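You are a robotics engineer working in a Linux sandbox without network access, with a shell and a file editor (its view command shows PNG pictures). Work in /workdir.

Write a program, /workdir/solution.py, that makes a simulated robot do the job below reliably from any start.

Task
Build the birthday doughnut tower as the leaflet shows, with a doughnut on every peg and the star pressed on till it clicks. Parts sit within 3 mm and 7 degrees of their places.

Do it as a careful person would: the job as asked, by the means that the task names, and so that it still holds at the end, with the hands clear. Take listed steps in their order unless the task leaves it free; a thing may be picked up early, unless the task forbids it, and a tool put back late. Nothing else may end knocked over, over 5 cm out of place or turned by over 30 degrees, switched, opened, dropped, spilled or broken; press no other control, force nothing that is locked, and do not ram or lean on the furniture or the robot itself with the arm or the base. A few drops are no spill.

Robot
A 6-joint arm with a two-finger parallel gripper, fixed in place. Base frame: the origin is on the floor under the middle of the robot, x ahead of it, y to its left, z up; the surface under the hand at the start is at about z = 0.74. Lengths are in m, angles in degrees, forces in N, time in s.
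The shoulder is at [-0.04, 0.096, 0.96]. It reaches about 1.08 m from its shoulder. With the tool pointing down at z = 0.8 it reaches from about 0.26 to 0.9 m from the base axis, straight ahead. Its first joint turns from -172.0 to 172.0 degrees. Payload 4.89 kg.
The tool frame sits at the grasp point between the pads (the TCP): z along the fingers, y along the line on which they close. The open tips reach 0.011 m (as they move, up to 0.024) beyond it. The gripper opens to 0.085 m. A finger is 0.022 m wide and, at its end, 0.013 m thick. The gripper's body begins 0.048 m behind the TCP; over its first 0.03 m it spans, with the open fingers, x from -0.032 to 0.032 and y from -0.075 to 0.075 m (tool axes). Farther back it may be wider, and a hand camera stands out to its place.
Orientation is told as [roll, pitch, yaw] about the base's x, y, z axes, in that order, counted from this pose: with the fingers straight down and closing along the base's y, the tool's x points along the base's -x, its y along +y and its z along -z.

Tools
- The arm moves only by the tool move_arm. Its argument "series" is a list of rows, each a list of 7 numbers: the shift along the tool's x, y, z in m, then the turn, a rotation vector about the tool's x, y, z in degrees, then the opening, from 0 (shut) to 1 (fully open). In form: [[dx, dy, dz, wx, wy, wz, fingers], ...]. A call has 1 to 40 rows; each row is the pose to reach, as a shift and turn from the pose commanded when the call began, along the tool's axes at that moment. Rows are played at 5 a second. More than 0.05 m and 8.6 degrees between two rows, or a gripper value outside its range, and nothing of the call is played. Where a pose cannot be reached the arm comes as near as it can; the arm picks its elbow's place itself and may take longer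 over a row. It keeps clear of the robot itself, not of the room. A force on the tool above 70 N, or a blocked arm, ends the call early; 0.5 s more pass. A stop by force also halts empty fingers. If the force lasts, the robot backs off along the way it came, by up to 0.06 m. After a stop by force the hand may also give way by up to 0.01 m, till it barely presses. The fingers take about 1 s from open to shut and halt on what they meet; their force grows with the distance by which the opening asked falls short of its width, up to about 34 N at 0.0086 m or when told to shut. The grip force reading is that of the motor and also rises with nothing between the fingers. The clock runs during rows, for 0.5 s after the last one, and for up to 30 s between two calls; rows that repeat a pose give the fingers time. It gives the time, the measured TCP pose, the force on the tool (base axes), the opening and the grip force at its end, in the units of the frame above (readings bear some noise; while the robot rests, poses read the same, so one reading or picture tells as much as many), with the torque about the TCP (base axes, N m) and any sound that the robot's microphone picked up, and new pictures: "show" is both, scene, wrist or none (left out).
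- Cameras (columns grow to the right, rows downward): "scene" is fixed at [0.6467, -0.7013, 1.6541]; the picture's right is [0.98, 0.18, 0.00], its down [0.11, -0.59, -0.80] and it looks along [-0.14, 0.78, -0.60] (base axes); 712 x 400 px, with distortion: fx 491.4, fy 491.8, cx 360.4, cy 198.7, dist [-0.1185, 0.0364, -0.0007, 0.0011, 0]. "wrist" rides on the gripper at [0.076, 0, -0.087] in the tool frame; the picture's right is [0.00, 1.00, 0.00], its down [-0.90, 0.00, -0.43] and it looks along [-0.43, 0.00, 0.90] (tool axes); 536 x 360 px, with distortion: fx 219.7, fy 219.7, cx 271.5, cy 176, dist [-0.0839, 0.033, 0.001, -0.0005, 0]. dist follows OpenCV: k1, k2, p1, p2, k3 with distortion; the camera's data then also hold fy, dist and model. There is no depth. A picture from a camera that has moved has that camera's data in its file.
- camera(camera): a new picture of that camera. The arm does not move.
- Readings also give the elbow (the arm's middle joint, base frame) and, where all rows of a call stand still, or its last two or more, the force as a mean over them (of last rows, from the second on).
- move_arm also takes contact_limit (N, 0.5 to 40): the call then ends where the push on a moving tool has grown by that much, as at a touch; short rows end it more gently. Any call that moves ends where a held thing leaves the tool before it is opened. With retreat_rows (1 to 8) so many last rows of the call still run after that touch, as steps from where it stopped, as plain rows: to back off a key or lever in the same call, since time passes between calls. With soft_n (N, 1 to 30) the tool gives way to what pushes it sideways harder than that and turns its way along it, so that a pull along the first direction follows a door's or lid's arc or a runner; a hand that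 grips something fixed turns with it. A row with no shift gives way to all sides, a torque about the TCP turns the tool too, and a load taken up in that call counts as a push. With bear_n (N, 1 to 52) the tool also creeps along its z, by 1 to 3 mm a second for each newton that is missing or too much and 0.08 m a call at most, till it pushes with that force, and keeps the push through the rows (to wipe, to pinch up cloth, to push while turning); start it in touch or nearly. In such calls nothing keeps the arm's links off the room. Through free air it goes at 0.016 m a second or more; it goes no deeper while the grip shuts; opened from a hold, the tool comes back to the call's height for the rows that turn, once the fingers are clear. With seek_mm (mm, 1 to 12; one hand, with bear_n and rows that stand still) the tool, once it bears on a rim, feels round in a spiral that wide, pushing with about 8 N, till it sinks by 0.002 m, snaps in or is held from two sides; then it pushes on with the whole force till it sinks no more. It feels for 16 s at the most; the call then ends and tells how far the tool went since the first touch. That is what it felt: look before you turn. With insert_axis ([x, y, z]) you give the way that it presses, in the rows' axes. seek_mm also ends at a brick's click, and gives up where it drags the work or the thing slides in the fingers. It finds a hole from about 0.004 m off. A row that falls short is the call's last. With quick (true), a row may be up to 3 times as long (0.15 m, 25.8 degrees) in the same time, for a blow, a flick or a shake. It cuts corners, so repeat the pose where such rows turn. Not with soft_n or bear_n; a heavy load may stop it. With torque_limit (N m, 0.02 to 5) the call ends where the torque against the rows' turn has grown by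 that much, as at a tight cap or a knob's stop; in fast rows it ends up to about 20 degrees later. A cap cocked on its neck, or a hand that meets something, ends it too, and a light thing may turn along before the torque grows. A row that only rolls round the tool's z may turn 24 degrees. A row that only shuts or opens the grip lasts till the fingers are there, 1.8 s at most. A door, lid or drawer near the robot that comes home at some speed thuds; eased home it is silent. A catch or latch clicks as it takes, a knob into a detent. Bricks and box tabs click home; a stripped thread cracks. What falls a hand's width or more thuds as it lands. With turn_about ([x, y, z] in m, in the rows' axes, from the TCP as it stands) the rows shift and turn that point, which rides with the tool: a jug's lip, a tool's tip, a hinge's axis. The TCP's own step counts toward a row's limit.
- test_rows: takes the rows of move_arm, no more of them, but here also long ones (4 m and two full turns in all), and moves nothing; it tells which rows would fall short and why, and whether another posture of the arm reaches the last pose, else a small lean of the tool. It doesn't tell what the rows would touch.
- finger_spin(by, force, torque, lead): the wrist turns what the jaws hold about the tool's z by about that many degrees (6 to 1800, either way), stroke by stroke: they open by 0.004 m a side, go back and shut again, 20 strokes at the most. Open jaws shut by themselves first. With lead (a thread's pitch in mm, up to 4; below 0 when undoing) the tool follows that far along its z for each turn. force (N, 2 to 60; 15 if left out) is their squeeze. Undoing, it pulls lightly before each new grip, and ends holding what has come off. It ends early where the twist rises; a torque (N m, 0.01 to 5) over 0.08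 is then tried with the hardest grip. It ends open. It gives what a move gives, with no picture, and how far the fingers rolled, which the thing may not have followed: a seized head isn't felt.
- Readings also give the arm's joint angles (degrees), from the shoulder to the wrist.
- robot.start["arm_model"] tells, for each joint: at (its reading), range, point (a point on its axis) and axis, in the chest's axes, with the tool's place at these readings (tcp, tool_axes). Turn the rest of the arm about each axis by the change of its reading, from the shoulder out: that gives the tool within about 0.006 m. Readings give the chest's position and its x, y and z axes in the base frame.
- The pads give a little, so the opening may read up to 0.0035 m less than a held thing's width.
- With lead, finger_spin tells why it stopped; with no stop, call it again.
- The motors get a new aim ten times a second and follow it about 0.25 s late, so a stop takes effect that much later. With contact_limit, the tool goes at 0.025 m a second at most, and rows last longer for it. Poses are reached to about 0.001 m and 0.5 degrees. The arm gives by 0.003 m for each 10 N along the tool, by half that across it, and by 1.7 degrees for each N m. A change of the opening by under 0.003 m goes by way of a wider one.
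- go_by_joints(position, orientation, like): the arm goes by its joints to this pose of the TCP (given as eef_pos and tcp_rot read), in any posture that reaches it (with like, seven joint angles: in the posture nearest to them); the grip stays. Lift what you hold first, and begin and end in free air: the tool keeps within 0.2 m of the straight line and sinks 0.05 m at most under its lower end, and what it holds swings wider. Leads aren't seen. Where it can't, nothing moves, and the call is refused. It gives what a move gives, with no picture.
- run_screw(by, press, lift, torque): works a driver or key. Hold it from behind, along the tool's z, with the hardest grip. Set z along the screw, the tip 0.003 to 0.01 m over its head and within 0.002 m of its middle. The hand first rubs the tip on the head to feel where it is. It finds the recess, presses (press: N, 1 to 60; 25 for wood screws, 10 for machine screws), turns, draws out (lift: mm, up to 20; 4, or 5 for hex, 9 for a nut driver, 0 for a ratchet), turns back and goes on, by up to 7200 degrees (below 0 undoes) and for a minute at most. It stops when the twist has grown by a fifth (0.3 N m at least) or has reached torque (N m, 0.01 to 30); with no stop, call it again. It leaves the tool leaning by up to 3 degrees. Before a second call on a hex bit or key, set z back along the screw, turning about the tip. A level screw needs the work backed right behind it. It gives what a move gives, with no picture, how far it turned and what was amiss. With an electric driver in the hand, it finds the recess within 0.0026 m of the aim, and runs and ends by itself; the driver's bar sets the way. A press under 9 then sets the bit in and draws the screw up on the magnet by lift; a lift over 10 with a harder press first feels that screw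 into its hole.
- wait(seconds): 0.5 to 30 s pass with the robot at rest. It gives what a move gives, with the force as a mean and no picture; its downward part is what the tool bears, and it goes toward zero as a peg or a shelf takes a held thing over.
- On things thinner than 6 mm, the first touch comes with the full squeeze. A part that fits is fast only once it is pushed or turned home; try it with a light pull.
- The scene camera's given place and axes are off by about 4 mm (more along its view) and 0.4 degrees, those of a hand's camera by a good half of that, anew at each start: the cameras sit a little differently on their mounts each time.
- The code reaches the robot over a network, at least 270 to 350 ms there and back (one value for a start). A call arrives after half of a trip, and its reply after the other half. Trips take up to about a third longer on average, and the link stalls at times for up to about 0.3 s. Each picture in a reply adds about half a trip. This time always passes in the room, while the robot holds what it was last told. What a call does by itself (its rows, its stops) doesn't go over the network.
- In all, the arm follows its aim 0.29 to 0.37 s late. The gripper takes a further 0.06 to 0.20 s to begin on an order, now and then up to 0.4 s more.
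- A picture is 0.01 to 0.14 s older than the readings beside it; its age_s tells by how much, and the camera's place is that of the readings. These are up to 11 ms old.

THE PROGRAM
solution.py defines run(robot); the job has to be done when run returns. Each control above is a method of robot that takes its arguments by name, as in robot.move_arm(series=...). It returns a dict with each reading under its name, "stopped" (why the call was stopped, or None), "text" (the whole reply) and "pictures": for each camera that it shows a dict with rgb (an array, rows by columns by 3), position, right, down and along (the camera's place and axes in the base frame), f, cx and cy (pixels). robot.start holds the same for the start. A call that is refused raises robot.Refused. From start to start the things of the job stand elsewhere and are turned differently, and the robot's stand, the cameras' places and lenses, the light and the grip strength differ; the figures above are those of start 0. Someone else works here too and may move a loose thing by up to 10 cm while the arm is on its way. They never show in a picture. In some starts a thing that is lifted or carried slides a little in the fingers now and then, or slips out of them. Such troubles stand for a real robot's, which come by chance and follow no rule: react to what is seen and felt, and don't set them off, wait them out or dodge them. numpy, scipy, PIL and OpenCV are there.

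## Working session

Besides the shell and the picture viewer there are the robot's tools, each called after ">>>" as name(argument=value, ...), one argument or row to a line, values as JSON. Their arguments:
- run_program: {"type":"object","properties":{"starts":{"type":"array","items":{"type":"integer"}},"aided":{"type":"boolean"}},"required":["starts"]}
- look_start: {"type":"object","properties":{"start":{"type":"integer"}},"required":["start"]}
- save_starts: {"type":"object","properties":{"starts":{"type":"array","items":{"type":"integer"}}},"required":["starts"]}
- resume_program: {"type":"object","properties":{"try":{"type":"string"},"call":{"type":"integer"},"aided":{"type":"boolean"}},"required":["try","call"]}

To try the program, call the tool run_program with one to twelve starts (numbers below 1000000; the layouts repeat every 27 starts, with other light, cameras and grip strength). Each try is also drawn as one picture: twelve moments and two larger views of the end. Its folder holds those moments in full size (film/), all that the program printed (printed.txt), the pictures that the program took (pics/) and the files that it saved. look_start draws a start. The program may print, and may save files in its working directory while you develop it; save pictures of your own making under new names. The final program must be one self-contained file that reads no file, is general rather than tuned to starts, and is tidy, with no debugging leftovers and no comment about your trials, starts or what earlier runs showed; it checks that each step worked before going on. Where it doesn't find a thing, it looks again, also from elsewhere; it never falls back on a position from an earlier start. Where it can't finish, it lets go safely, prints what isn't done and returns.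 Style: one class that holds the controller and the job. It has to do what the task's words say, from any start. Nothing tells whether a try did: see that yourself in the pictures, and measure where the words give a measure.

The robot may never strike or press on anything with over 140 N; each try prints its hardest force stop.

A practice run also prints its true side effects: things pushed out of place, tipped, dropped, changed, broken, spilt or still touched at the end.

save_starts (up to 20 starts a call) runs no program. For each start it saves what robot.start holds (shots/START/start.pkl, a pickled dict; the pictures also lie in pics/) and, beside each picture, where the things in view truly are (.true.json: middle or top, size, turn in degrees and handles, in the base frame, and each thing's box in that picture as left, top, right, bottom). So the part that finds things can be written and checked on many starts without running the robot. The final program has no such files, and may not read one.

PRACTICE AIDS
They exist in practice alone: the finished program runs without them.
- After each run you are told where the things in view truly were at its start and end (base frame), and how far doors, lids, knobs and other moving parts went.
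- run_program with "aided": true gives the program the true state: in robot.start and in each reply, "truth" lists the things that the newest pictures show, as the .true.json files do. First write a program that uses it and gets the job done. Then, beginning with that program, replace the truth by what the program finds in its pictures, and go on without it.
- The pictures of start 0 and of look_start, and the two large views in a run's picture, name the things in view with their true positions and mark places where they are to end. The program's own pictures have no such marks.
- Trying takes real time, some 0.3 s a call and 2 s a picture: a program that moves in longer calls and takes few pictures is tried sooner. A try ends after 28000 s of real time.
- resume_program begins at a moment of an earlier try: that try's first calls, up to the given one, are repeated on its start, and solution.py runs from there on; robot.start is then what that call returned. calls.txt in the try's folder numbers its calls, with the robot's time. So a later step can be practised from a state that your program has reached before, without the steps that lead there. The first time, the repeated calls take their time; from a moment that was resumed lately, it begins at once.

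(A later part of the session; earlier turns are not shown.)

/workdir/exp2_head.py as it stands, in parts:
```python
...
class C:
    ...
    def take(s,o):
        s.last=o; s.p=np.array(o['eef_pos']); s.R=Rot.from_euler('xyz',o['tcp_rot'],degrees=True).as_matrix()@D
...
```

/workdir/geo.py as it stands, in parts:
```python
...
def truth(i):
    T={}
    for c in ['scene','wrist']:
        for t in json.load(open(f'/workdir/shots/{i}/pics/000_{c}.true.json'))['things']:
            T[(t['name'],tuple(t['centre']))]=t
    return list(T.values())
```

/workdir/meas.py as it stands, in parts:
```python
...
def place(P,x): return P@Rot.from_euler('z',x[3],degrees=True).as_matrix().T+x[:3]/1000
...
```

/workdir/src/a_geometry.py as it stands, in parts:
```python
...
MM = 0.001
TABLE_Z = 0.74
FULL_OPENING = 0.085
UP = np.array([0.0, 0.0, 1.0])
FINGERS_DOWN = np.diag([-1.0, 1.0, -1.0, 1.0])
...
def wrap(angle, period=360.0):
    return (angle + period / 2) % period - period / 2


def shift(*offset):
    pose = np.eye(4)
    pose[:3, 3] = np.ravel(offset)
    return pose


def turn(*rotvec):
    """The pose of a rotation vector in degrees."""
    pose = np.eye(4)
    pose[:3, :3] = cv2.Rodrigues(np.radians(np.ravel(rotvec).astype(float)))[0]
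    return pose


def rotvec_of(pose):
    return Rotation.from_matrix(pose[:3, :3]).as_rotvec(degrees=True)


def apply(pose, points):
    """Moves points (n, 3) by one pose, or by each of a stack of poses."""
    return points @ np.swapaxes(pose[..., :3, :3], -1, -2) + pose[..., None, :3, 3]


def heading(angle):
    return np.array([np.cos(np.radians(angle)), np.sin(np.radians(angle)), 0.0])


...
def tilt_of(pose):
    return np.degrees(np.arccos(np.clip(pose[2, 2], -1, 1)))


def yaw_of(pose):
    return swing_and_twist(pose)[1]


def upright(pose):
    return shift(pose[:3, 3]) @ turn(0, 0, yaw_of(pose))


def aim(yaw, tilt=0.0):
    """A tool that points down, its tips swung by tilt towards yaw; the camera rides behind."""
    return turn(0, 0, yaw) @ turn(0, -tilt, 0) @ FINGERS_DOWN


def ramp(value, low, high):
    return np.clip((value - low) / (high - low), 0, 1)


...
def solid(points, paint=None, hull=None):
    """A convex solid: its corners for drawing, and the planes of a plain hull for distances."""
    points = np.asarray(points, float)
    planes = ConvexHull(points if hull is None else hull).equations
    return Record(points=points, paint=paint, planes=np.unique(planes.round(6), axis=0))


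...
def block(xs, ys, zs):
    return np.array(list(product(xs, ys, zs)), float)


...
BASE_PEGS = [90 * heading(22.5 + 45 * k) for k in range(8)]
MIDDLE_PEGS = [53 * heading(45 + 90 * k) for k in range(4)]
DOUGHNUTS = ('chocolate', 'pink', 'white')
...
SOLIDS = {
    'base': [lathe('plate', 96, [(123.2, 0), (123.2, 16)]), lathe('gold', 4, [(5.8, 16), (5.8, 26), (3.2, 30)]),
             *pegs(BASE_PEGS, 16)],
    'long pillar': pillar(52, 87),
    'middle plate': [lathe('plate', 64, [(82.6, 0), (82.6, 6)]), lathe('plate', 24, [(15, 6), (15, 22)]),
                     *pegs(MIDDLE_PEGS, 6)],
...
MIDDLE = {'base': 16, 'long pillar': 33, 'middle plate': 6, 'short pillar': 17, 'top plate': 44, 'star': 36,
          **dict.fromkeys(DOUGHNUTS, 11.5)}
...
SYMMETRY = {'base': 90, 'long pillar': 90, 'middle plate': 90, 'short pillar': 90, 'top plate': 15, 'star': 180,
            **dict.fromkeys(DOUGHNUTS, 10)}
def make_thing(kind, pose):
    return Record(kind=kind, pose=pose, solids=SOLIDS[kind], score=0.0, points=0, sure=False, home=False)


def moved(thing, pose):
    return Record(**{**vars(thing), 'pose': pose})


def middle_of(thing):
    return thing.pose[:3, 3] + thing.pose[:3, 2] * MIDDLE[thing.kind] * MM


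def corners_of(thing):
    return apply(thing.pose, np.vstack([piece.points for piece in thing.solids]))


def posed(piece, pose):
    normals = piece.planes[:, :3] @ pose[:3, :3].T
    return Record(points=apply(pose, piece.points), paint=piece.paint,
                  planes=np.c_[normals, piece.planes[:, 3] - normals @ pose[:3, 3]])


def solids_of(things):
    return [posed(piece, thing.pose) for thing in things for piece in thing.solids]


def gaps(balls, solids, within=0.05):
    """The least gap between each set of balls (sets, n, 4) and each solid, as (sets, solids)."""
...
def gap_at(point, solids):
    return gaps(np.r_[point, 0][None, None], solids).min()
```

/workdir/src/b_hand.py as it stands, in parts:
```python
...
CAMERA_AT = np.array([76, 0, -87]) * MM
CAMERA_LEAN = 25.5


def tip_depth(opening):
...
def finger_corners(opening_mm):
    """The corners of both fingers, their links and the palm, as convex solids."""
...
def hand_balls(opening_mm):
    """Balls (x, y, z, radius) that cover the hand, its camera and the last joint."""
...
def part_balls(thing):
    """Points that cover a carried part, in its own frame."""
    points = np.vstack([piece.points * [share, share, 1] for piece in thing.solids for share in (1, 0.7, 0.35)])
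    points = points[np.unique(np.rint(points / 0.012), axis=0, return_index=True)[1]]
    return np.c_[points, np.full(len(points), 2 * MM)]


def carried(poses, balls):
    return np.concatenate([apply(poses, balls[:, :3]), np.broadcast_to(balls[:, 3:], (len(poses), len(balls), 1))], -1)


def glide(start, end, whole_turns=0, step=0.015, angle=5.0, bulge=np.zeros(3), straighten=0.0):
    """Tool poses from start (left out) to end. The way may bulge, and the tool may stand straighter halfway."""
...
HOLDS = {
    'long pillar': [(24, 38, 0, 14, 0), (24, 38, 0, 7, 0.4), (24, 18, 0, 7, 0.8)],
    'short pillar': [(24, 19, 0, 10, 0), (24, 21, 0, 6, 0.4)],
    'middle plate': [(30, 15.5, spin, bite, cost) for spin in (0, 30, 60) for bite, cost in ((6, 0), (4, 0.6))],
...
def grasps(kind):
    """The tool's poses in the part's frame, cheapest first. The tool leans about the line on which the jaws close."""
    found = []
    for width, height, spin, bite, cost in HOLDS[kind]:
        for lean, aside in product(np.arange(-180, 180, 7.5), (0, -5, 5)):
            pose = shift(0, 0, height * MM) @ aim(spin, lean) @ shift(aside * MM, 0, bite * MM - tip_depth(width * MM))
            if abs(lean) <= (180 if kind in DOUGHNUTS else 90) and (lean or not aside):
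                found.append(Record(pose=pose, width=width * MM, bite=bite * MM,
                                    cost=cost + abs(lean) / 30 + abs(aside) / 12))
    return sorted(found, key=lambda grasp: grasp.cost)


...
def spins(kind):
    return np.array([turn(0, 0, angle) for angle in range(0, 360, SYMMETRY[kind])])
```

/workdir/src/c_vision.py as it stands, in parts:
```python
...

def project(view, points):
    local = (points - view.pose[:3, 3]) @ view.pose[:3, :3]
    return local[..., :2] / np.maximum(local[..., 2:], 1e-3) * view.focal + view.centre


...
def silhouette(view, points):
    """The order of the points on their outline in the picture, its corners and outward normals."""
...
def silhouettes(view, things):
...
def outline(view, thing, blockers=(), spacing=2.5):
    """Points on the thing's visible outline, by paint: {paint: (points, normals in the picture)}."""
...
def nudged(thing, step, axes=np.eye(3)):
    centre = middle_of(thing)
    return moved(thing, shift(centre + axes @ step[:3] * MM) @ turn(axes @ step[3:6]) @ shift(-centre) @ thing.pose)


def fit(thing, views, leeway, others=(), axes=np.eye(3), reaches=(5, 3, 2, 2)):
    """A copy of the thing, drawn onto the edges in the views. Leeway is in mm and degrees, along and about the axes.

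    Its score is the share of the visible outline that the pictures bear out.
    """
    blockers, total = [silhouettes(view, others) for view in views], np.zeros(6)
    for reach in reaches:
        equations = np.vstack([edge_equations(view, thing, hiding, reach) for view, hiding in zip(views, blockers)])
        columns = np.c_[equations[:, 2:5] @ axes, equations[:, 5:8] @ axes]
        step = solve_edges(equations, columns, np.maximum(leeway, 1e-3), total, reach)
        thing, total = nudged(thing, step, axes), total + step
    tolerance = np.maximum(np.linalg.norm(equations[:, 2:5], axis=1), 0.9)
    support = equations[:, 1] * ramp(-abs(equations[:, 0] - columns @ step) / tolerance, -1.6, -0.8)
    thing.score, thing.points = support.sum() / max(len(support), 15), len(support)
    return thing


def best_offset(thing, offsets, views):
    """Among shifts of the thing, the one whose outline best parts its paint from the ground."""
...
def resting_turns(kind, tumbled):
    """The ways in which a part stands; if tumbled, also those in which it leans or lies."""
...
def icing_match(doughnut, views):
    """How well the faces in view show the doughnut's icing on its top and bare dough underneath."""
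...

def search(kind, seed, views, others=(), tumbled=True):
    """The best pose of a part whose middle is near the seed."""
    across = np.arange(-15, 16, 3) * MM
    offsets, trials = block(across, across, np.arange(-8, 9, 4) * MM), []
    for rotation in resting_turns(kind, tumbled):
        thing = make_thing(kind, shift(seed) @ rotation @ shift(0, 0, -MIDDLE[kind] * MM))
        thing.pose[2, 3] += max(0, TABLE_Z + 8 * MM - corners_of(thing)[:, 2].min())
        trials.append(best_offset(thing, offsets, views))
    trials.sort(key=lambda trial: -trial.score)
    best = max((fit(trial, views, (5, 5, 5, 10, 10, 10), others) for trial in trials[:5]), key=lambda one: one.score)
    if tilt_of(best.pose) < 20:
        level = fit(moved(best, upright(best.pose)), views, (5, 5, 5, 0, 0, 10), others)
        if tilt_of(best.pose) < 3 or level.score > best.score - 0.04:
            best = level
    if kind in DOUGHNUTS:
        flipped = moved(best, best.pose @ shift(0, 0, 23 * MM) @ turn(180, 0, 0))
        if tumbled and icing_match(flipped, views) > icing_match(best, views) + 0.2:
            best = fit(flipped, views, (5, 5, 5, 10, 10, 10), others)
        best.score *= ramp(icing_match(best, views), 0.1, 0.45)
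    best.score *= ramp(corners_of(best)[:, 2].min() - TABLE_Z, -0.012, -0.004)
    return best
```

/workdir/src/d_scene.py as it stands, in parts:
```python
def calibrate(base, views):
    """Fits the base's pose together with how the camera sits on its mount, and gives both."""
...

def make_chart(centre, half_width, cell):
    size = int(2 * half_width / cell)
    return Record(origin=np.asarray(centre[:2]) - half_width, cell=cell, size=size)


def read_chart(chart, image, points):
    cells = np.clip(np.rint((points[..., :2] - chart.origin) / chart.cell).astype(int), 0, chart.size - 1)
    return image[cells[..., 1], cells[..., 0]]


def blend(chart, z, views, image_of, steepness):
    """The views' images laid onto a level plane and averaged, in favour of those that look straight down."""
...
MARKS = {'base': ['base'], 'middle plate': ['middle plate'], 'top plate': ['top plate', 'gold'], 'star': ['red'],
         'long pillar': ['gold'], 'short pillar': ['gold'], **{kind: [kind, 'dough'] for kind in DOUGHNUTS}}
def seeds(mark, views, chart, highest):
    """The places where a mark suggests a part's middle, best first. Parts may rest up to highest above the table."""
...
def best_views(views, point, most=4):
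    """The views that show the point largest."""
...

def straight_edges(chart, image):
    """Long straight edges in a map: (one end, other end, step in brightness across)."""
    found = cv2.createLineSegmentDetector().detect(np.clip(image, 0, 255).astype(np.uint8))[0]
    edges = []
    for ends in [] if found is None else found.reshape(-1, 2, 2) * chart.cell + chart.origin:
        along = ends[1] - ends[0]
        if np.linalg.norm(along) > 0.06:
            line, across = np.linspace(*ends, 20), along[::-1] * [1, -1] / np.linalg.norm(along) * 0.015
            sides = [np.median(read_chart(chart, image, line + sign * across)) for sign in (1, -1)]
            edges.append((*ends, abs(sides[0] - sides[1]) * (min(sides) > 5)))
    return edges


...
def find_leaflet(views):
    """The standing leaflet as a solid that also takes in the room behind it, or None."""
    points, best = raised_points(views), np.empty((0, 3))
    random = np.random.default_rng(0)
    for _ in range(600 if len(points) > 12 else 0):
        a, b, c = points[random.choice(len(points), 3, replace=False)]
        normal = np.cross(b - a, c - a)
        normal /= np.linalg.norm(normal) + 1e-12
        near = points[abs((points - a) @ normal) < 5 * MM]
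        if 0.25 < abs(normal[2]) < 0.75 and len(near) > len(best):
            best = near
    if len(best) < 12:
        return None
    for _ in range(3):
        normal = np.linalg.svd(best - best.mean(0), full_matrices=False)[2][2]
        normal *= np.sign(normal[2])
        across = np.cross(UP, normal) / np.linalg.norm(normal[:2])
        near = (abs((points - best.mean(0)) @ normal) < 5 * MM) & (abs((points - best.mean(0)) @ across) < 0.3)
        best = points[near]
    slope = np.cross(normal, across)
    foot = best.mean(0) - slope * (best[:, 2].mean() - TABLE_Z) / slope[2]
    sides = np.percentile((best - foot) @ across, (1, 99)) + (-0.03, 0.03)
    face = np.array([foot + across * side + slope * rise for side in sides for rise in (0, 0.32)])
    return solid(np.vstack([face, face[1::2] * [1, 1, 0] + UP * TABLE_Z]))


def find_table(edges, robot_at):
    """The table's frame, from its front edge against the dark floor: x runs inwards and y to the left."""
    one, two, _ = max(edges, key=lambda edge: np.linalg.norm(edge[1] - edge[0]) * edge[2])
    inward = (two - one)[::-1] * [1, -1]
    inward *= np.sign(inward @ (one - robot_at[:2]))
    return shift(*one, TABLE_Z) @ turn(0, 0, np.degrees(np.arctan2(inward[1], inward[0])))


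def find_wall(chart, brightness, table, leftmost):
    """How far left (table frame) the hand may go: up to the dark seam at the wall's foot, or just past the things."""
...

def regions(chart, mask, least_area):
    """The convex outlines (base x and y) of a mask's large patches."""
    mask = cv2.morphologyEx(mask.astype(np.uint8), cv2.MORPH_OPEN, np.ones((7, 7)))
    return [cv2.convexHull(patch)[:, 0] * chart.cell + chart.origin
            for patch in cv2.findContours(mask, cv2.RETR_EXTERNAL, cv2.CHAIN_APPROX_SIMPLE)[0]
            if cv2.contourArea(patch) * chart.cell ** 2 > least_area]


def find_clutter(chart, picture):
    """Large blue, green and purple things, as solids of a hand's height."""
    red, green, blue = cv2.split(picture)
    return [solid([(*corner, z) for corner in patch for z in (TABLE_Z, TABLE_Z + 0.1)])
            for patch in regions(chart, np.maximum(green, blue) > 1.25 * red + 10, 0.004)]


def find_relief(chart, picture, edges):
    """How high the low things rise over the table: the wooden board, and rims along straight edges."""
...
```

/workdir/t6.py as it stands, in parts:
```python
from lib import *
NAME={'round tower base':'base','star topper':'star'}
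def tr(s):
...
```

```bash
cd /workdir; cat exp2_head.py; cat geo.py; cat solution.py | tail -150
```

```text
import numpy as np, pickle
from scipy.spatial.transform import Rotation as Rot
D=np.diag([-1.,1,-1])
def wrap(a,p=360): return (a+p/2)%p-p/2
def rz(a): return Rot.from_euler('z',a,degrees=True).as_matrix()
def ori(yaw,tilt=0,roll=0):
    return rz(yaw)@Rot.from_euler('y',-tilt,degrees=True).as_matrix()@Rot.from_euler('x',roll,degrees=True).as_matrix()@D
def swing(R):
    z=-R[:,2]; ax=np.cross([0,0,1.],z); n=np.linalg.norm(ax)
    v=ax/n*np.arctan2(n,z[2]) if n>1e-9 else np.zeros(3)
    T=Rot.from_rotvec(v).as_matrix().T@R@D
    return v,np.degrees(np.arctan2(T[1,0],T[0,0]))
def az(p): return np.degrees(np.arctan2(p[1],p[0]-.06)-np.arcsin(.134/np.hypot(p[1],p[0]-.06)))
SK=('stopped','text','t','eef_pos','tcp_rot','wrist_force','ft_torque','width','grip_force','joint angles','elbow',"joints allow a turn about the tool's z of",'chest position','chest axes','pictures','truth')
class C:
    def __init__(s,robot):
        s.r=robot; s.g=1.; s.log=[]; s.take(robot.start); s.cp,s.cR=s.p,s.R; s.n=0
    def take(s,o):
        s.last=o; s.p=np.array(o['eef_pos']); s.R=Rot.from_euler('xyz',o['tcp_rot'],degrees=True).as_matrix()@D
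    def go(s,p=None,R=None,w=None,show=None,step=.045,hold=1,tag='',ang=8,**k):
        p=s.cp if p is None else np.array(p,float); R=s.cR if R is None else R
        g=s.g if w is None else w/.085
        v0,y0=swing(s.cR); v1,y1=swing(R)
        y0=az(s.cp)+wrap(y0-az(s.cp)); y1=az(p)+wrap(y1-az(p))
        if abs(y1-y0)>150:
            s.go((s.cp+p)/2,Rot.from_rotvec((v0+v1)/2).as_matrix()@rz((y0+y1)/2)@D,w)
            return s.go(p,R,w,show,step,hold,tag,**k)
        n=int(max(1,np.ceil(np.linalg.norm(p-s.cp)/step),np.ceil((abs(y1-y0)+np.degrees(np.linalg.norm(v1-v0)))/ang)))
        n=min(n,40-hold)
        rows=[]
        for i in range(1,n+1):
            u=i/n; Ri=Rot.from_rotvec(v0+(v1-v0)*u).as_matrix()@rz(y0+(y1-y0)*u)@D
            rows.append([*map(float,s.cR.T@(p-s.cp)*u),*map(float,Rot.from_matrix(s.cR.T@Ri).as_rotvec(degrees=True)),float(g)])
        rows+=[rows[-1]]*hold
        if show:k['show']=show
        o=s.r.move_arm(series=rows,**k); s.g=g; s.take(o); s.n+=1
        extra={a:b for a,b in o.items() if a not in SK}
        print(s.n,tag,np.round(p*1000,1),o['t'],'e',np.round((s.p-p)*1000,1),np.round(Rot.from_matrix(s.R@R.T).as_rotvec(degrees=True),1),'F',extra.pop('mean force',o['wrist_force']),'T',o['ft_torque'],o['width'],o['grip_force'],o['stopped'] or '',extra or '')
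        s.cp,s.cR=p,R
        if o['stopped'] or any('reach' in a for a in extra) or 'bear_n' in k: s.cp,s.cR=s.p,s.R
        if show: s.log.append(o)
        return o
    def dz(s,d,**k): return s.go(s.cp+[0,0,d],**k)
    def look(s,t,yaw,tilt,dist,off=0):
        R=ori(yaw,tilt); a=np.radians(25.5-off)
        ax=R@np.array([-np.sin(a),0,np.cos(a)])
        return s.go(np.array(t)-ax*dist-R@np.array([.076,0,-.087]),R,show='wrist',hold=2)
import numpy as np, cv2, pickle, json
def K(c): return np.array([[c['f'],0,c['cx']],[0,c.get('fy',c['f']),c['cy']],[0,0,1.]])
def Rm(c):
    R=np.array([c['right'],c['down'],c['along']],float)
    u,_,v=np.linalg.svd(R); return u@v
def rays(c,px):
    px=np.asarray(px,float).reshape(-1,1,2)
    n=cv2.undistortPointsIter(px,K(c),np.array(c['dist'],float),None,None,(3,30,1e-9)).reshape(-1,2)
    d=np.c_[n,np.ones(len(n))]@Rm(c)
    return d/np.linalg.norm(d,axis=1,keepdims=True)
def onz(c,px,z):
    d=rays(c,px); p=np.array(c['position'])
    return p+d*((z-p[2])/d[:,2])[:,None]
def proj(c,P):
    P=np.asarray(P,float).reshape(-1,3)
    q=(P-np.array(c['position']))@Rm(c).T
    x,y=q[:,0]/q[:,2],q[:,1]/q[:,2]
    k1,k2,p1,p2,k3=c['dist']; r=x*x+y*y; g=1+k1*r+k2*r*r+k3*r**3
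    return np.c_[c['f']*(x*g+2*p1*x*y+p2*(r+2*x*x))+c['cx'],c.get('fy',c['f'])*(y*g+p1*(r+2*y*y)+2*p2*x*y)+c['cy']]
def tri(obs):
    A=np.zeros((3,3));b=np.zeros(3)
    for c,px in obs:
        d=rays(c,px)[0];M=np.eye(3)-np.outer(d,d);A+=M;b+=M@np.array(c['position'])
    return np.linalg.solve(A,b)
def start(i): return pickle.load(open(f'/workdir/shots/{i}/start.pkl','rb'))
def truth(i):
    T={}
    for c in ['scene','wrist']:
        for t in json.load(open(f'/workdir/shots/{i}/pics/000_{c}.true.json'))['things']:
            T[(t['name'],tuple(t['centre']))]=t
    return list(T.values())
import numpy as np, pickle
from scipy.spatial.transform import Rotation as Rot
D=np.diag([-1.,1,-1])
def wrap(a,p=360): return (a+p/2)%p-p/2
def rz(a): return Rot.from_euler('z',a,degrees=True).as_matrix()
def ori(yaw,tilt=0,roll=0):
    return rz(yaw)@Rot.from_euler('y',-tilt,degrees=True).as_matrix()@Rot.from_euler('x',roll,degrees=True).as_matrix()@D
def swing(R):
    z=-R[:,2]; ax=np.cross([0,0,1.],z); n=np.linalg.norm(ax)
    v=ax/n*np.arctan2(n,z[2]) if n>1e-9 else np.zeros(3)
    T=Rot.from_rotvec(v).as_matrix().T@R@D
    return v,np.degrees(np.arctan2(T[1,0],T[0,0]))
def az(p): return np.degrees(np.arctan2(p[1],p[0]-.06)-np.arcsin(.134/np.hypot(p[1],p[0]-.06)))
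SK=('stopped','text','t','eef_pos','tcp_rot','wrist_force','ft_torque','width','grip_force','joint angles','elbow',"joints allow a turn about the tool's z of",'chest position','chest axes','pictures','truth')
class C:
    def __init__(s,robot):
        s.r=robot; s.g=1.; s.log=[]; s.take(robot.start); s.cp,s.cR=s.p,s.R; s.n=0
    def take(s,o):
        s.last=o; s.p=np.array(o['eef_pos']); s.R=Rot.from_euler('xyz',o['tcp_rot'],degrees=True).as_matrix()@D
    def go(s,p=None,R=None,w=None,show=None,step=.045,hold=1,tag='',ang=8,**k):
        p=s.cp if p is None else np.array(p,float); R=s.cR if R is None else R
        g=s.g if w is None else w/.085
        v0,y0=swing(s.cR); v1,y1=swing(R)
        y0=az(s.cp)+wrap(y0-az(s.cp)); y1=az(p)+wrap(y1-az(p))
        if abs(y1-y0)>150:
            s.go((s.cp+p)/2,Rot.from_rotvec((v0+v1)/2).as_matrix()@rz((y0+y1)/2)@D,w)
            return s.go(p,R,w,show,step,hold,tag,**k)
        n=int(max(1,np.ceil(np.linalg.norm(p-s.cp)/step),np.ceil((abs(y1-y0)+np.degrees(np.linalg.norm(v1-v0)))/ang)))
        n=min(n,40-hold)
        rows=[]
        for i in range(1,n+1):
            u=i/n; Ri=Rot.from_rotvec(v0+(v1-v0)*u).as_matrix()@rz(y0+(y1-y0)*u)@D
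            rows.append([*map(float,s.cR.T@(p-s.cp)*u),*map(float,Rot.from_matrix(s.cR.T@Ri).as_rotvec(degrees=True)),float(g)])
        rows+=[rows[-1]]*hold
        if show:k['show']=show
        o=s.r.move_arm(series=rows,**k); s.g=g; s.take(o); s.n+=1
        extra={a:b for a,b in o.items() if a not in SK}
        print(s.n,tag,np.round(p*1000,1),o['t'],'e',np.round((s.p-p)*1000,1),np.round(Rot.from_matrix(s.R@R.T).as_rotvec(degrees=True),1),'F',extra.pop('mean force',o['wrist_force']),'T',o['ft_torque'],o['width'],o['grip_force'],o['stopped'] or '',extra or '')
        s.cp,s.cR=p,R
        if o['stopped'] or any('reach' in a for a in extra) or 'bear_n' in k: s.cp,s.cR=s.p,s.R
        if show: s.log.append(o)
        return o
    def dz(s,d,**k): return s.go(s.cp+[0,0,d],**k)
    def look(s,t,yaw,tilt,dist,off=0):
        R=ori(yaw,tilt); a=np.radians(25.5-off)
        ax=R@np.array([-np.sin(a),0,np.cos(a)])
        return s.go(np.array(t)-ax*dist-R@np.array([.076,0,-.087]),R,show='wrist',hold=2)
def run(robot):
    c=C(robot)
    V={.3609:0,.2177:1,.5208:2,.2499:3,.0042:4}[robot.start['eef_pos'][0]]
    B=np.array([.4015,.3994,.74]); by=49.7
    def pick(p,yaw,w,wg=0,up=.93):
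        c.go([*c.cp[:2],up]); c.go([p[0],p[1],up],ori(yaw),w=w)
        c.go([p[0],p[1],p[2]+.06],tag='pre'); c.go(p,step=.015,tag='at')
        c.go(w=wg,hold=0,tag='shut')
        c.go([p[0],p[1],up],show='wrist',hold=2,step=.02,tag='lifted')
    def put(p,yaw,h,w,F=5,press=0):
        c.go([p[0],p[1],c.cp[2]],ori(yaw)); c.go([p[0],p[1],p[2]+h+.02]); c.go([p[0],p[1],p[2]+h],step=.007,tag='hover',show='wrist',hold=2)
        c.go([p[0],p[1],p[2]-.003],step=.003,contact_limit=F,tag='down',hold=2)
        if press:
            c.dz(-.01,step=.002,contact_limit=press,tag='press',hold=2)
        c.go(w=w,hold=0,tag='open'); c.dz(.09,step=.02,tag='up')
    c.go([.36,.45,1.05],ori(0))
    pick([.5626,.4844,.74+.045],8.7,.05)
    put(B+[[0,.002,0,.002,0][V],0,.016+.045],by+[0,0,6,0,0][V],.02,.045,5,20)
    pick([.6665,.3095,.749+.032],34.7,.045)
    put(B+[0,[0,0,.002,0,0][V],.068+.032],by+[0,5,0,0,0][V],.04,.042,5,20)
    pick([.5238,.5197,.74+.035],79.4,.045)
    put(B+[0,0,.090+.035],by,.02,.045,5,20)
    pick([.656,.0585,.74+.058],-28,.03,up=.96)
    p=B+[0,0,.120+.058]
    off=[30,45,20,38,10][V]
    c.go([*p[:2],c.cp[2]],ori(by+off)); c.go(p+[0,0,.02],step=.01,hold=2,show='wrist')
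    c.go(p,step=.002,contact_limit=3,tag='down',hold=2); c.go(hold=2,tag='rest')
    if V in (0,1):
        c.go(w=.014,hold=3,tag='cage',show='wrist'); c.go(w=0,hold=0,tag='shut'); c.go(c.cp-[0,0,.015],step=.002,contact_limit=3,tag='down2',hold=2)
    else:
        for k in range(1,10):
            c.dz(.002,tag='lift'); c.go(R=ori(by+off-6*k)); c.go([*p[:2],p[2]-.002],step=.002,contact_limit=3,tag='try %d'%(off-6*k),hold=2)
            if c.p[2]<p[2]+.002: break
    c.dz(-.01,step=.002,contact_limit=20,tag='press',hold=2); c.go(hold=2,tag='rest')
    c.go(w=.03,hold=0); c.dz(.08,show='wrist')
    for k,d in enumerate(([.142,.654,.744+.025],[.105,.864,.74+.025])):
        pick(d,45,.072,.05,1.02)
        put(B+[0,0,.138+.023*k+.025],45,.07-.023*k,.066,3)
    c.go([*c.cp[:2],1.03])
    pick([.506,.1277,.749+.055],50.8,.03,0,1.03)
    p=B+[[0,0,.0015,0,0][V],0,.188+.055]
    c.go([*p[:2],1.03],ori(by)); c.go(p+[0,0,.025],step=.007,tag='hover',show='wrist',hold=2)
    c.go(p-[0,0,.01],step=.002,contact_limit=3,tag='down',hold=2)
    for k in range(12):
        o=c.dz(-.001,hold=2,tag='push')
        if o['mean force'][2]>30: break
    c.dz(.002,hold=2,tag='back')
    for k in range(4): c.dz(.001,hold=2,tag='pull')
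    c.go(w=.03,hold=0,tag='open'); c.dz(.07)
    c.look(B+[0,0,.18],45,40,.25,10)
    c.look(B+[0,0,.18],-45,30,.25,10)
    pickle.dump(c.log,open('log.pkl','wb'))
    print('\n'*1500)
```

View /workdir/start0/pics/000_scene.png

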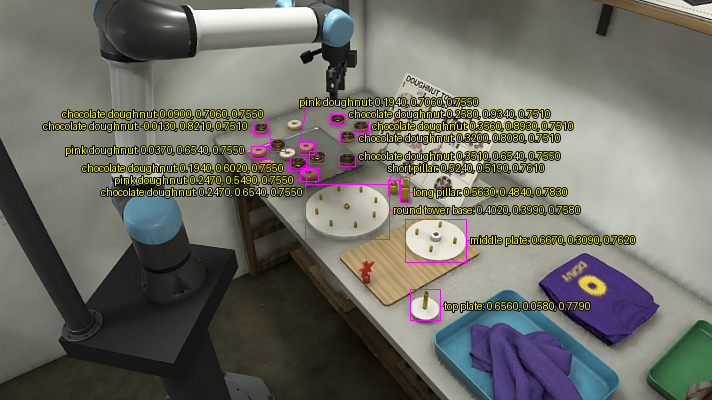

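```bash
cd /workdir; cat > src/e_plan.py <<'EOF'


# ---------------------------------------------------------------- the arm and its paths

SHOULDER = np.array([0.06, 0, 0.96])
UPPER_ARM, FOREARM, SIDE_STEP, WRIST_STEP, HAND_LENGTH = 0.425, 0.392, 0.134, 0.1, 0.242
LONGEST_SPAN = 0.808
CEILING = 1.14


def posture(poses):
    """For each tool pose: the arm's span, its last joint's angle, balls that cover it, and its slack.

    The slack falls from 1 to 0 as the arm nears one of its limits.
    """
    across, along = poses[:, :3, 0], poses[:, :3, 2]
    wrist = poses[:, :3, 3] - HAND_LENGTH * along - SHOULDER
    radius = np.hypot(wrist[:, 0], wrist[:, 1])
    bearing = np.arctan2(wrist[:, 1], wrist[:, 0]) - np.arcsin(np.minimum(SIDE_STEP / radius, 1))
    side = np.c_[-np.sin(bearing), np.cos(bearing), 0 * bearing]
    spread = np.linalg.norm(np.cross(along, side), axis=1) + 1e-9
    step = np.cross(along, side) / spread[:, None]
    end = wrist - WRIST_STEP * step - SIDE_STEP * side
    span = np.linalg.norm(end, axis=1, keepdims=True)
    share = (UPPER_ARM ** 2 - FOREARM ** 2 + span ** 2) / (2 * span)
    elbow = (end * share + np.cross(end, side) * np.sqrt(np.maximum(UPPER_ARM ** 2 - share ** 2, 0))) / span
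    roll = np.degrees(np.arctan2((np.cross(across, step) * along).sum(1), -(across * step).sum(1)))
    centres = SHOULDER + np.stack([wrist, end + SIDE_STEP * side, end + SIDE_STEP * side / 2,
                                   *[end + (elbow - end) * k / 5 for k in range(6)],
                                   *[elbow * k / 5 + SIDE_STEP * side for k in (3, 4, 5)]], 1)
    slack = np.min([(LONGEST_SPAN - span[:, 0]) / 0.04, (span[:, 0] - 0.24) / 0.05, (radius - 0.29) / 0.05,
                    (166 - abs(roll)) / 25, (spread - 0.45) / 0.2], 0).clip(max=1)
    return Record(span=span[:, 0], roll=roll, slack=slack,
                  balls=np.concatenate([centres, np.full((*centres.shape[:2], 1), 0.07)], -1))


def outward_at(point):
    return heading(np.degrees(np.arctan2(point[1] - SHOULDER[1], point[0] - SHOULDER[0])))


def raised(pose, rise):
    """The pose lifted, and drawn in as far as the arm's reach asks."""
    pose = shift(0, 0, np.clip(CEILING - pose[2, 3], 0, rise)) @ pose
    excess = max(posture(pose[None]).span[0] - LONGEST_SPAN + 2 * MM, 0)
    return shift(-1.2 * excess * outward_at(pose[:3, 3])) @ pose


def backed_off(tools, distance):
    """Tool poses moved as nearly upwards as they can go between the open jaws."""
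    way = UP - tools[..., 2:3, 1] * tools[..., :3, 1]
    tools = tools.copy()
    tools[..., :3, 3] += distance * way / np.linalg.norm(way, axis=-1, keepdims=True)
    return tools


def clearance(poses, balls, solids):
    """At each pose, the least gap that the arm and the balls on its tool keep from the solids and the table's rims."""
    body = np.concatenate([carried(poses, balls), posture(poses).balls], 1)
    return np.minimum(gaps(body, solids).min(1), (body[..., 2] - body[..., 3]).min(1) - TABLE_Z - 0.012)


def find_route(start, goal, balls, solids, margin=0.016):
    """The lowest free way up, across and down, as tool poses, or None."""
    ends = np.array([start, goal])
    tight, least_slack = min(clearance(ends, balls, solids).min(), 4 * MM) - 2 * MM, min(posture(ends).slack.min(), 0)
    outward = outward_at(ends[:, :3, 3].mean(0))
    for rise, bulge, straighten, turns in product(np.arange(0, 0.34, 0.02), (0, 0.08, -0.08, 0.16), (0, 0.9), (0, -1, 1)):
        over_start, over_goal = raised(start, rise), raised(goal, rise)
        legs = [glide(start, over_start), glide(over_start, over_goal, turns, 0.03, 6.5, bulge * outward, straighten),
                glide(over_goal, goal)]
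        route = np.concatenate([legs[0], [over_start], legs[1], [over_goal], legs[2]])
        arm = posture(route)
        if arm.slack.min() > least_slack - 0.03 and abs(np.diff(arm.roll)).max() < 45:
            gap = clearance(route, balls, solids)
            if gap.min() > tight and gap[len(legs[0]):-len(legs[2])].min() > margin:
                return route
    return None


def find_vantages(point, distance, count, balls, solids):
    """Free tool poses whose camera looks at the point from well apart directions, in the order of the wrist's turn."""
    sight = turn(0, -CAMERA_LEAN, 0)[:3, 2]
    choices = np.array(list(product((1, 1.25, 1.55, 1.9), (-15, 0, 15, 30, 45), range(0, 360, 20))))
    poses = np.array([shift(point) @ aim(yaw, tilt) @ shift(-CAMERA_AT - far * distance * sight)
                      for far, tilt, yaw in choices])
    arm, sights = posture(poses), poses[:, :3, :3] @ sight
    lines = point - sights[:, None] * np.arange(0.04, distance, 0.02)[:, None]
    hidden = gaps(np.concatenate([lines, np.full((*lines.shape[:2], 1), 0.01)], -1), solids).min(1) < 0
    cost = 2 * choices[:, 0] + abs(choices[:, 1] - 5) / 45 + abs(arm.roll) / 250 + 1.5 * hidden
    cost[(arm.slack < 0.2) | (clearance(poses, balls, solids) < 0.025)] = np.inf
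    chosen = []
    while len(chosen) < count and np.isfinite(cost.min()):
        chosen.append(cost.argmin())
        cost = cost + 3 * ramp(-np.linalg.norm(sights - sights[chosen[-1]], axis=1), -0.8, 0)
    return poses[sorted(chosen, key=lambda index: arm.roll[index])]


def crowding(gap, enough):
    """The cost of coming closer than enough."""
    return np.where(gap > 1 * MM, 4 * ramp(-gap, -enough, 0) ** 2, np.inf)


def rate_holds(tools, part, width, openings, solids, ground):
    """For each tool pose that holds the part: the cost of coming and going there, and the best opening for it.

    Openings are pairs of a width beyond the part's and its cost; ground gives the height of the low things.
    """
    arm, top = posture(tools), posture(backed_off(tools, STAND_OFF))
    slack = np.where(abs(arm.roll - top.roll) < 45, np.minimum(arm.slack, top.slack), -1)
    usable = (slack > 0) & (tools[:, 2, 2] < 0.05) & (abs(tools[:, 2, 1]) < 0.75)
    costs = np.full((len(openings), len(tools)), np.inf)
    if usable.any():
        tools, own = tools[usable], solids_of([part])
        shut = carried(tools, hand_balls(round(width / MM)))
        floor = max(corners_of(part)[:, 2].min(), TABLE_Z)
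        plain = (crowding((shut[..., 2] - shut[..., 3]).min(1) - floor, 4.5 * MM) + 1.5 * (1 - slack[usable]) ** 2
                 + (1 + tools[:, 2, 2]) * 2 + abs(arm.roll[usable]) / 400)
        usable[usable], tools, plain = np.isfinite(plain), tools[np.isfinite(plain)], plain[np.isfinite(plain)]
    if usable.any():
        way = np.concatenate([backed_off(tools, distance) for distance in (0, 0.015, 0.04, STAND_OFF)])
        for row, (extra, cost) in enumerate(openings):
            hand = carried(way, hand_balls(round((width + extra) / MM)))
            gap = gaps(np.concatenate([hand, posture(way).balls], 1), own + solids, 0.012)
            gap = gap.reshape(4, len(tools), -1).min(0)
            low = hand[:len(tools)]
            overlap = (ground(low[..., :3]) - low[..., 2] + low[..., 3]).max(1)
            costs[row, usable] = (plain + cost + crowding(gap[:, len(own):].min(1), 0.01)
                                  + crowding(gap[:, :len(own)].min(1), 2.5 * MM) + 1.5 * ramp(overlap, -3 * MM, 2 * MM))
    return costs.min(0), width + np.array([extra for extra, _ in openings])[costs.argmin(0)]
EOF
cat > src/f_job.py <<'EOF'


# ---------------------------------------------------------------- the job

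# The leaflet's steps in their order: the part that gives the frame, and the places in that frame (mm).
STEPS = {
    'long pillar': ('base', [UP * 16]),
    'chocolate': ('base', [peg + UP * 16 for peg in BASE_PEGS]),
    'middle plate': ('base', [UP * 68]),
    'pink': ('middle plate', [peg + UP * 6 for peg in MIDDLE_PEGS]),
    'short pillar': ('base', [UP * 90]),
    'top plate': ('base', [UP * 120]),
    'white': ('base', [UP * 138, UP * 161]),
    'star': ('base', [UP * 188]),
}
# How far (mm) each part goes down over its peg.
ENTRY = {'long pillar': 14, 'chocolate': 20, 'middle plate': 35, 'pink': 20, 'short pillar': 13, 'top plate': 13,
         'white': 61, 'star': 11}
# The tilt at which a part lies on the table, or from which a doughnut topples onto its underside.
LYING = {'long pillar': 90, 'short pillar': 90, 'top plate': 116, 'star': 100, **dict.fromkeys(DOUGHNUTS, 62)}
# Where fits of two parts cover the same pixels, the larger part is the likelier one.
HEAD_START = {'middle plate': 0.3, 'top plate': 0.2, 'long pillar': 0.15}
PICK_OPENINGS = ((16 * MM, 0), (11 * MM, 0.3), (7 * MM, 0.9))
RELEASE_OPENINGS = ((9 * MM, 0), (6 * MM, 0.4))
# Rounds of stations over the table: (radius, bearings, tilt).
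SURVEYS = ([(0.52, (5, 30, 55, 80), 0), (0.58, (80, 55, 30, 5), 22)],
           [(0.42, (-15, 17, 42, 67, 95), -8), (0.62, (70, 45, 18, -10), 10)])
PASS_SCORE = 0.4


class TowerBuilder:
    """Finds the parts and builds the tower step by step.

    A step that goes wrong raises RuntimeError; the builder then looks again and makes a new plan.
    """

    def __init__(self, robot):
        self.robot = robot
        self.held, self.clicked = None, False
        self.read(robot.start)
        self.command, self.opening = self.tool, FULL_OPENING
        self.gain, self.mount = np.ones(3, np.float32), np.eye(4)
        self.things, self.room = [], []
        self.table = self.chart = self.relief = self.trouble_at = None
        self.surveys = 0

    # ------------------------------------------------------------ moving

    def read(self, reply):
        attitude = Rotation.from_euler('xyz', reply['tcp_rot'], degrees=True).as_rotvec(degrees=True)
        self.tool, self.width = shift(reply['eef_pos']) @ turn(attitude) @ FINGERS_DOWN, reply['width']
        self.clicked |= 'snap' in str(reply.get('heard'))

    def play(self, poses, opening=None, **options):
        """Runs the tool through the poses, and gives the last reply. Only a touch that was asked for may end it."""
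        self.opening = self.opening if opening is None else opening
        while True:
            steps = np.linalg.inv(self.command) @ np.array(poses[:40])
            turns = Rotation.from_matrix(steps[:, :3, :3]).as_rotvec(degrees=True)
            count = max(np.cumprod(np.linalg.norm(turns, axis=1) < 150).sum(), 1)
            rows = np.c_[steps[:, :3, 3], turns, np.full(len(steps), self.opening / FULL_OPENING)][:count]
            reply = self.robot.move_arm(series=rows.tolist(), **options)
            self.read(reply)
            stopped = reply['stopped'] or next((key for key in reply if 'out of reach' in key), '')
            self.command, poses = self.tool if stopped else poses[count - 1], poses[count:]
            if self.held and ('left the tool' in stopped or self.width < self.held.width - 3.5 * MM):
                kind, self.held, self.trouble_at = self.held.kind, None, self.tool[:3, 3]
                raise RuntimeError(f'the {kind} slipped out of the fingers')
            if stopped and 'as was asked' not in stopped:
                raise RuntimeError(f'the arm was stopped: {stopped}')
            if stopped or not len(poses):
                return reply

    def slide(self, goal, step=0.01, touch=None):
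        """Goes straight to the goal. With a touch (N) it stops there, and tells whether it did."""
        start, options = self.command, {'contact_limit': touch} if touch else {}
        if not self.play([*glide(start, goal, step=step, angle=4), goal], **options)['stopped']:
            return False
        way = goal[:3, 3] - start[:3, 3]
        self.command = shift(way * ((self.tool - goal)[:3, 3] @ way) / max(way @ way, 1e-9)) @ goal
        return True

    def rise(self, height, step=0.015):
        self.slide(shift(0, 0, height) @ self.command, step)

    def balls(self, opening=None):
        """Balls that cover the hand and what it holds, in the tool's frame."""
        if self.held:
            load = carried(self.held.pose[None], part_balls(self.held))[0]
            return np.vstack([hand_balls(round(self.width / MM)), load])
        return hand_balls(round((opening or self.opening) / MM))

    def obstacles(self, but=None):
        return self.room + solids_of(self.others(but))

    def travel(self, goal, opening=None):
        routes = (find_route(self.command, goal, self.balls(opening), self.obstacles(), margin)
                  for margin in (0.016, 0.007))
        route = next((route for route in routes if route is not None), None)
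        if route is None:
            raise RuntimeError('no free path was found')
        self.play(route, opening)

    # ------------------------------------------------------------ seeing

    def look(self):
        """Comes to rest and gives a view from the wrist."""
        shot = self.play([self.command] * 2, show='wrist')['pictures']['wrist']
        drift = np.linalg.inv(self.command) @ self.tool
        self.command = self.command @ shift(0.4 * drift[:3, 3]) @ turn(0.4 * rotvec_of(drift))
        return make_view(shot, self.gain, self.mount, self.tool, self.width)

    def look_at(self, point, count=3, distance=0.2):
        opening, views = None if self.held else FULL_OPENING, []
        vantages = find_vantages(point, distance, count, self.balls(opening), self.obstacles())
        if len(vantages) < 2:
            raise RuntimeError('no place to look from was found')
        rolls = posture(np.array([self.command, vantages[0], vantages[-1]])).roll
        for vantage in vantages[::1 if abs(rolls[1] - rolls[0]) < abs(rolls[2] - rolls[0]) else -1]:
            self.travel(vantage, opening)
            views.append(self.look())
        return views

    def survey(self):
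        """Views of the whole table; each survey uses other stations than the last."""
        views, self.surveys = [], self.surveys + 1
        for radius, bearings, tilt in SURVEYS[(self.surveys - 1) % len(SURVEYS)]:
            for bearing in bearings:
                station = shift(SHOULDER + radius * heading(bearing) + 0.12 * UP) @ aim(bearing, tilt)
                if clearance(station[None], self.balls(), self.obstacles())[0] > 0.02:
                    self.travel(station, FULL_OPENING)
                    views.append(self.look())
        return views

    def learn_room(self):
        """Surveys the table, calibrates the camera on the base, and finds the parts and what must be kept clear of."""
        self.rise(max(1.08 - self.command[2, 3], 0))
        views = self.survey()
        self.gain = white_balance(views)
        for view in views:
            view.rgb *= self.gain
        self.chart = make_chart(SHOULDER + 0.55 * heading(50), 0.72, 2 * MM)
        self.room = find_leaflet(views)
        base = find_base(views, self.chart)
        if base is None:
            views += self.survey()
            base = find_base(views, self.chart)
        if base is None:
            raise RuntimeError('the base was not found')
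        self.things = [base]
        close = self.look_at(middle_of(base), 4, 0.25)
        base, self.mount = calibrate(base, close + best_views(views, middle_of(base)))
        views += close
        for view in views:
            view.pose = view.given @ self.mount
        picture = blend(self.chart, TABLE_Z + 6 * MM, views, lambda view: view.rgb, 8)
        edges = straight_edges(self.chart, picture.mean(2))
        self.table, self.relief = find_table(edges, SHOULDER), find_relief(self.chart, picture, edges)
        self.things = [square_up(base, close, self.table)]
        self.room = find_leaflet(views) + find_clutter(self.chart, picture)
        self.take_stock(views, self.chart.centre, self.chart.reach)
        leftmost = max(apply(np.linalg.inv(self.table), corners_of(thing))[:, 1].max() for thing in self.things)
        self.room += walls(self.table, find_wall(self.chart, picture.mean(2), self.table, leftmost))

    def ground(self, points):
        return TABLE_Z + read_chart(self.chart, self.relief, points)

    def others(self, but=None):
        return [thing for thing in self.things if thing is not but]

    def loose(self, kind=None):
        return [thing for thing in self.things[1:] if thing.place is None and kind in (None, thing.kind)]

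    def lacking(self, kind):
        return len(STEPS[kind][1]) - sum(thing.kind == kind for thing in self.things)

    def take_stock(self, views, centre, reach, highest=0.012):
        """Checks the loose parts within reach of the centre, and searches there for those that are lacking."""
        candidates = []
        for thing in self.loose():
            near = best_views(views, middle_of(thing))
            if near and np.linalg.norm((middle_of(thing) - centre)[:2]) < reach:
                self.things = self.others(thing)
                candidates.append(settle(thing, near, self.things))
                if thing.kind not in DOUGHNUTS or candidates[-1].score < 0.6:
                    candidates.append(search(thing.kind, middle_of(thing), near, self.things))
                self.things.append(thing)
                thing.doubted = True
        self.things = [thing for thing in self.things if not thing.doubted]
        self.accept([candidate for candidate in candidates if candidate.score > 0.6], views)
        chart = make_chart(centre, reach, 3 * MM)
        marked = lru_cache(maxsize=None)(lambda mark: seeds(mark, views, chart, highest))
        for kinds, tumbled in ((('middle plate', *DOUGHNUTS), False), (STEPS, True)):
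            for kind in filter(self.lacking, kinds):
                for mark in MARKS[kind][:None if tumbled else 1]:
                    free = [seed for seed in marked(mark) if self.is_vacant(kind, seed) and best_views(views, seed)]
                    candidates += [search(kind, seed, best_views(views, seed), self.things, tumbled)
                                   for seed in free[:self.lacking(kind) + 3]]
            self.accept([one for one in candidates if one.kind in kinds and one.score > (PASS_SCORE if tumbled else 0.55)],
                        views)

    def is_vacant(self, kind, point):
        """Whether a part's middle could be at the point; pegs go through all parts but the golden ones."""
        solids = [piece for piece in self.obstacles() if piece.paint != 'gold' or 'gold' in MARKS[kind]]
        return gap_at(point, solids) > 3 * MM and apply(np.linalg.inv(self.table), point[None])[0, 0] > -0.01

    def accept(self, candidates, views):
        for thing in sorted(candidates, key=lambda one: -one.score - HEAD_START.get(one.kind, 0)):
            if self.lacking(thing.kind) and self.is_vacant(thing.kind, middle_of(thing)):
                ranges = [np.linalg.norm(view.pose[:3, 3] - middle_of(thing)) for view in best_views(views, middle_of(thing))]
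                thing.sure = sum(far < 0.3 for far in ranges) >= 2 and len(views) < 6
                self.things.append(thing)

    def inspect(self, point, reach=0.1, distance=0.2, highest=0.012):
        self.take_stock(self.look_at(point, 3, distance), point, reach, highest)

    def hunt(self, kind):
        """Looks for a lacking part: first round where the trouble was, then over the whole table."""
        if self.trouble_at is not None:
            point, self.trouble_at = np.r_[self.trouble_at[:2], TABLE_Z + 0.02], None
            self.inspect(point, 0.22, 0.27, self.highest_rest(point, 0.22))
        if not self.loose(kind):
            views = self.survey()
            self.take_stock(views, self.chart.centre, self.chart.reach)
        if not self.loose(kind):
            point = middle_of(self.things[0])
            self.inspect(point, 0.2, 0.27, self.highest_rest(point, 0))

    def highest_rest(self, point, reach):
        """How high over the table a part near the point may have come to rest."""
        if np.linalg.norm((point - middle_of(self.things[0]))[:2]) > reach + 0.12:
            return 0.012
        return corners_of(self.tower())[:, 2].max() - TABLE_Z

    # ------------------------------------------------------------ the tower

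    def tower(self):
        """The base with all that is built on it, as one thing."""
        base = moved(self.things[0], self.things[0].pose)
        base.solids = [posed(piece, np.linalg.inv(base.pose))
                       for piece in solids_of([base, *[thing for thing in self.things if thing.place is not None]])]
        return base

    def in_hand(self, view):
        return [moved(self.held, view.tool @ self.held.pose)] if self.held else []

    def check_tower(self, view):
        """Whether the view shows the tower where it was."""
        tower = self.tower()
        seen = fit(tower, [view], (5, 5, 0, 0, 0, 2), self.loose() + self.in_hand(view))
        return seen.score > PASS_SCORE and distance_between(seen.pose, tower.pose) < 2 * MM

    def locate_tower(self, views=None):
        views, tower = views or self.look_at(middle_of(self.things[0]), 3, 0.27), self.tower()
        for view in views:
            mask_out(view, self.in_hand(view))
        seen = fit(tower, views, (5, 5, 0, 0, 0, 3), self.loose())
        if seen.score < 0.5:
            seen = max(seen, find_again(tower, views), key=lambda one: one.score)
        if seen.score < 0.35:
            raise RuntimeError('the tower was not found')
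        if distance_between(seen.pose, tower.pose) > 1.2 * MM or abs(wrap(yaw_of(seen.pose) - yaw_of(tower.pose))) > 0.8:
            for thing in [self.things[0], *[thing for thing in self.things if thing.place is not None]]:
                thing.pose = seen.pose @ np.linalg.inv(tower.pose) @ thing.pose

    def place_pose(self, kind, place):
        parent, places = STEPS[kind]
        return upright(next(thing for thing in self.things if thing.kind == parent).pose) @ shift(places[place] * MM)

    def open_places(self, kind):
        """The places of a step that are to be filled next."""
        places = STEPS[kind][1]
        empty = set(range(len(places))) - {thing.place for thing in self.things if thing.kind == kind}
        return [place for place in sorted(empty) if places[place][2] == places[min(empty)][2]]

    def sits_at(self, thing, place, tolerance):
        error = np.linalg.inv(self.place_pose(thing.kind, place)) @ thing.pose
        twist = wrap(yaw_of(error), SYMMETRY[thing.kind]) if SYMMETRY[thing.kind] >= 90 else 0
        return (np.hypot(*error[:2, 3]) < tolerance and abs(error[2, 3]) < 1.5 * tolerance and tilt_of(error) < 6
                and abs(twist) < 5.5 and (self.clicked or thing.kind != 'star'))

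    def confirm(self, thing, views, tolerance):
        """Measures a placed part; if it doesn't sit in its place, it counts as loose again."""
        seen = settle(thing, views, self.others(thing), 3)
        if seen.score < PASS_SCORE or not self.sits_at(seen, thing.place, tolerance):
            thing.place, thing.sure = None, False
        elif len(views) > 1 and thing.kind == 'middle plate':
            thing.pose = shift(thing.pose[:3, 3]) @ turn(0, 0, yaw_of(seen.pose))
        return thing.place is not None

    def check_step(self, kind, tolerance):
        """Looks at a finished step from three sides before the next one covers it."""
        tier = [thing for thing in self.things if thing.kind == kind]
        views = self.look_at(np.mean([middle_of(thing) for thing in tier], 0), 3, 0.24 if kind == 'chocolate' else 0.19)
        if not all(map(self.check_tower, views[:2])):
            self.locate_tower()
        return all([self.confirm(thing, best_views(views, middle_of(thing)), tolerance) for thing in tier])

    # ------------------------------------------------------------ planning

    def best_hold(self, thing, poses, grasp, openings, sweep=0):
        """The best way to hold the part at one of the poses, or None. The tool may have to turn by sweep there."""
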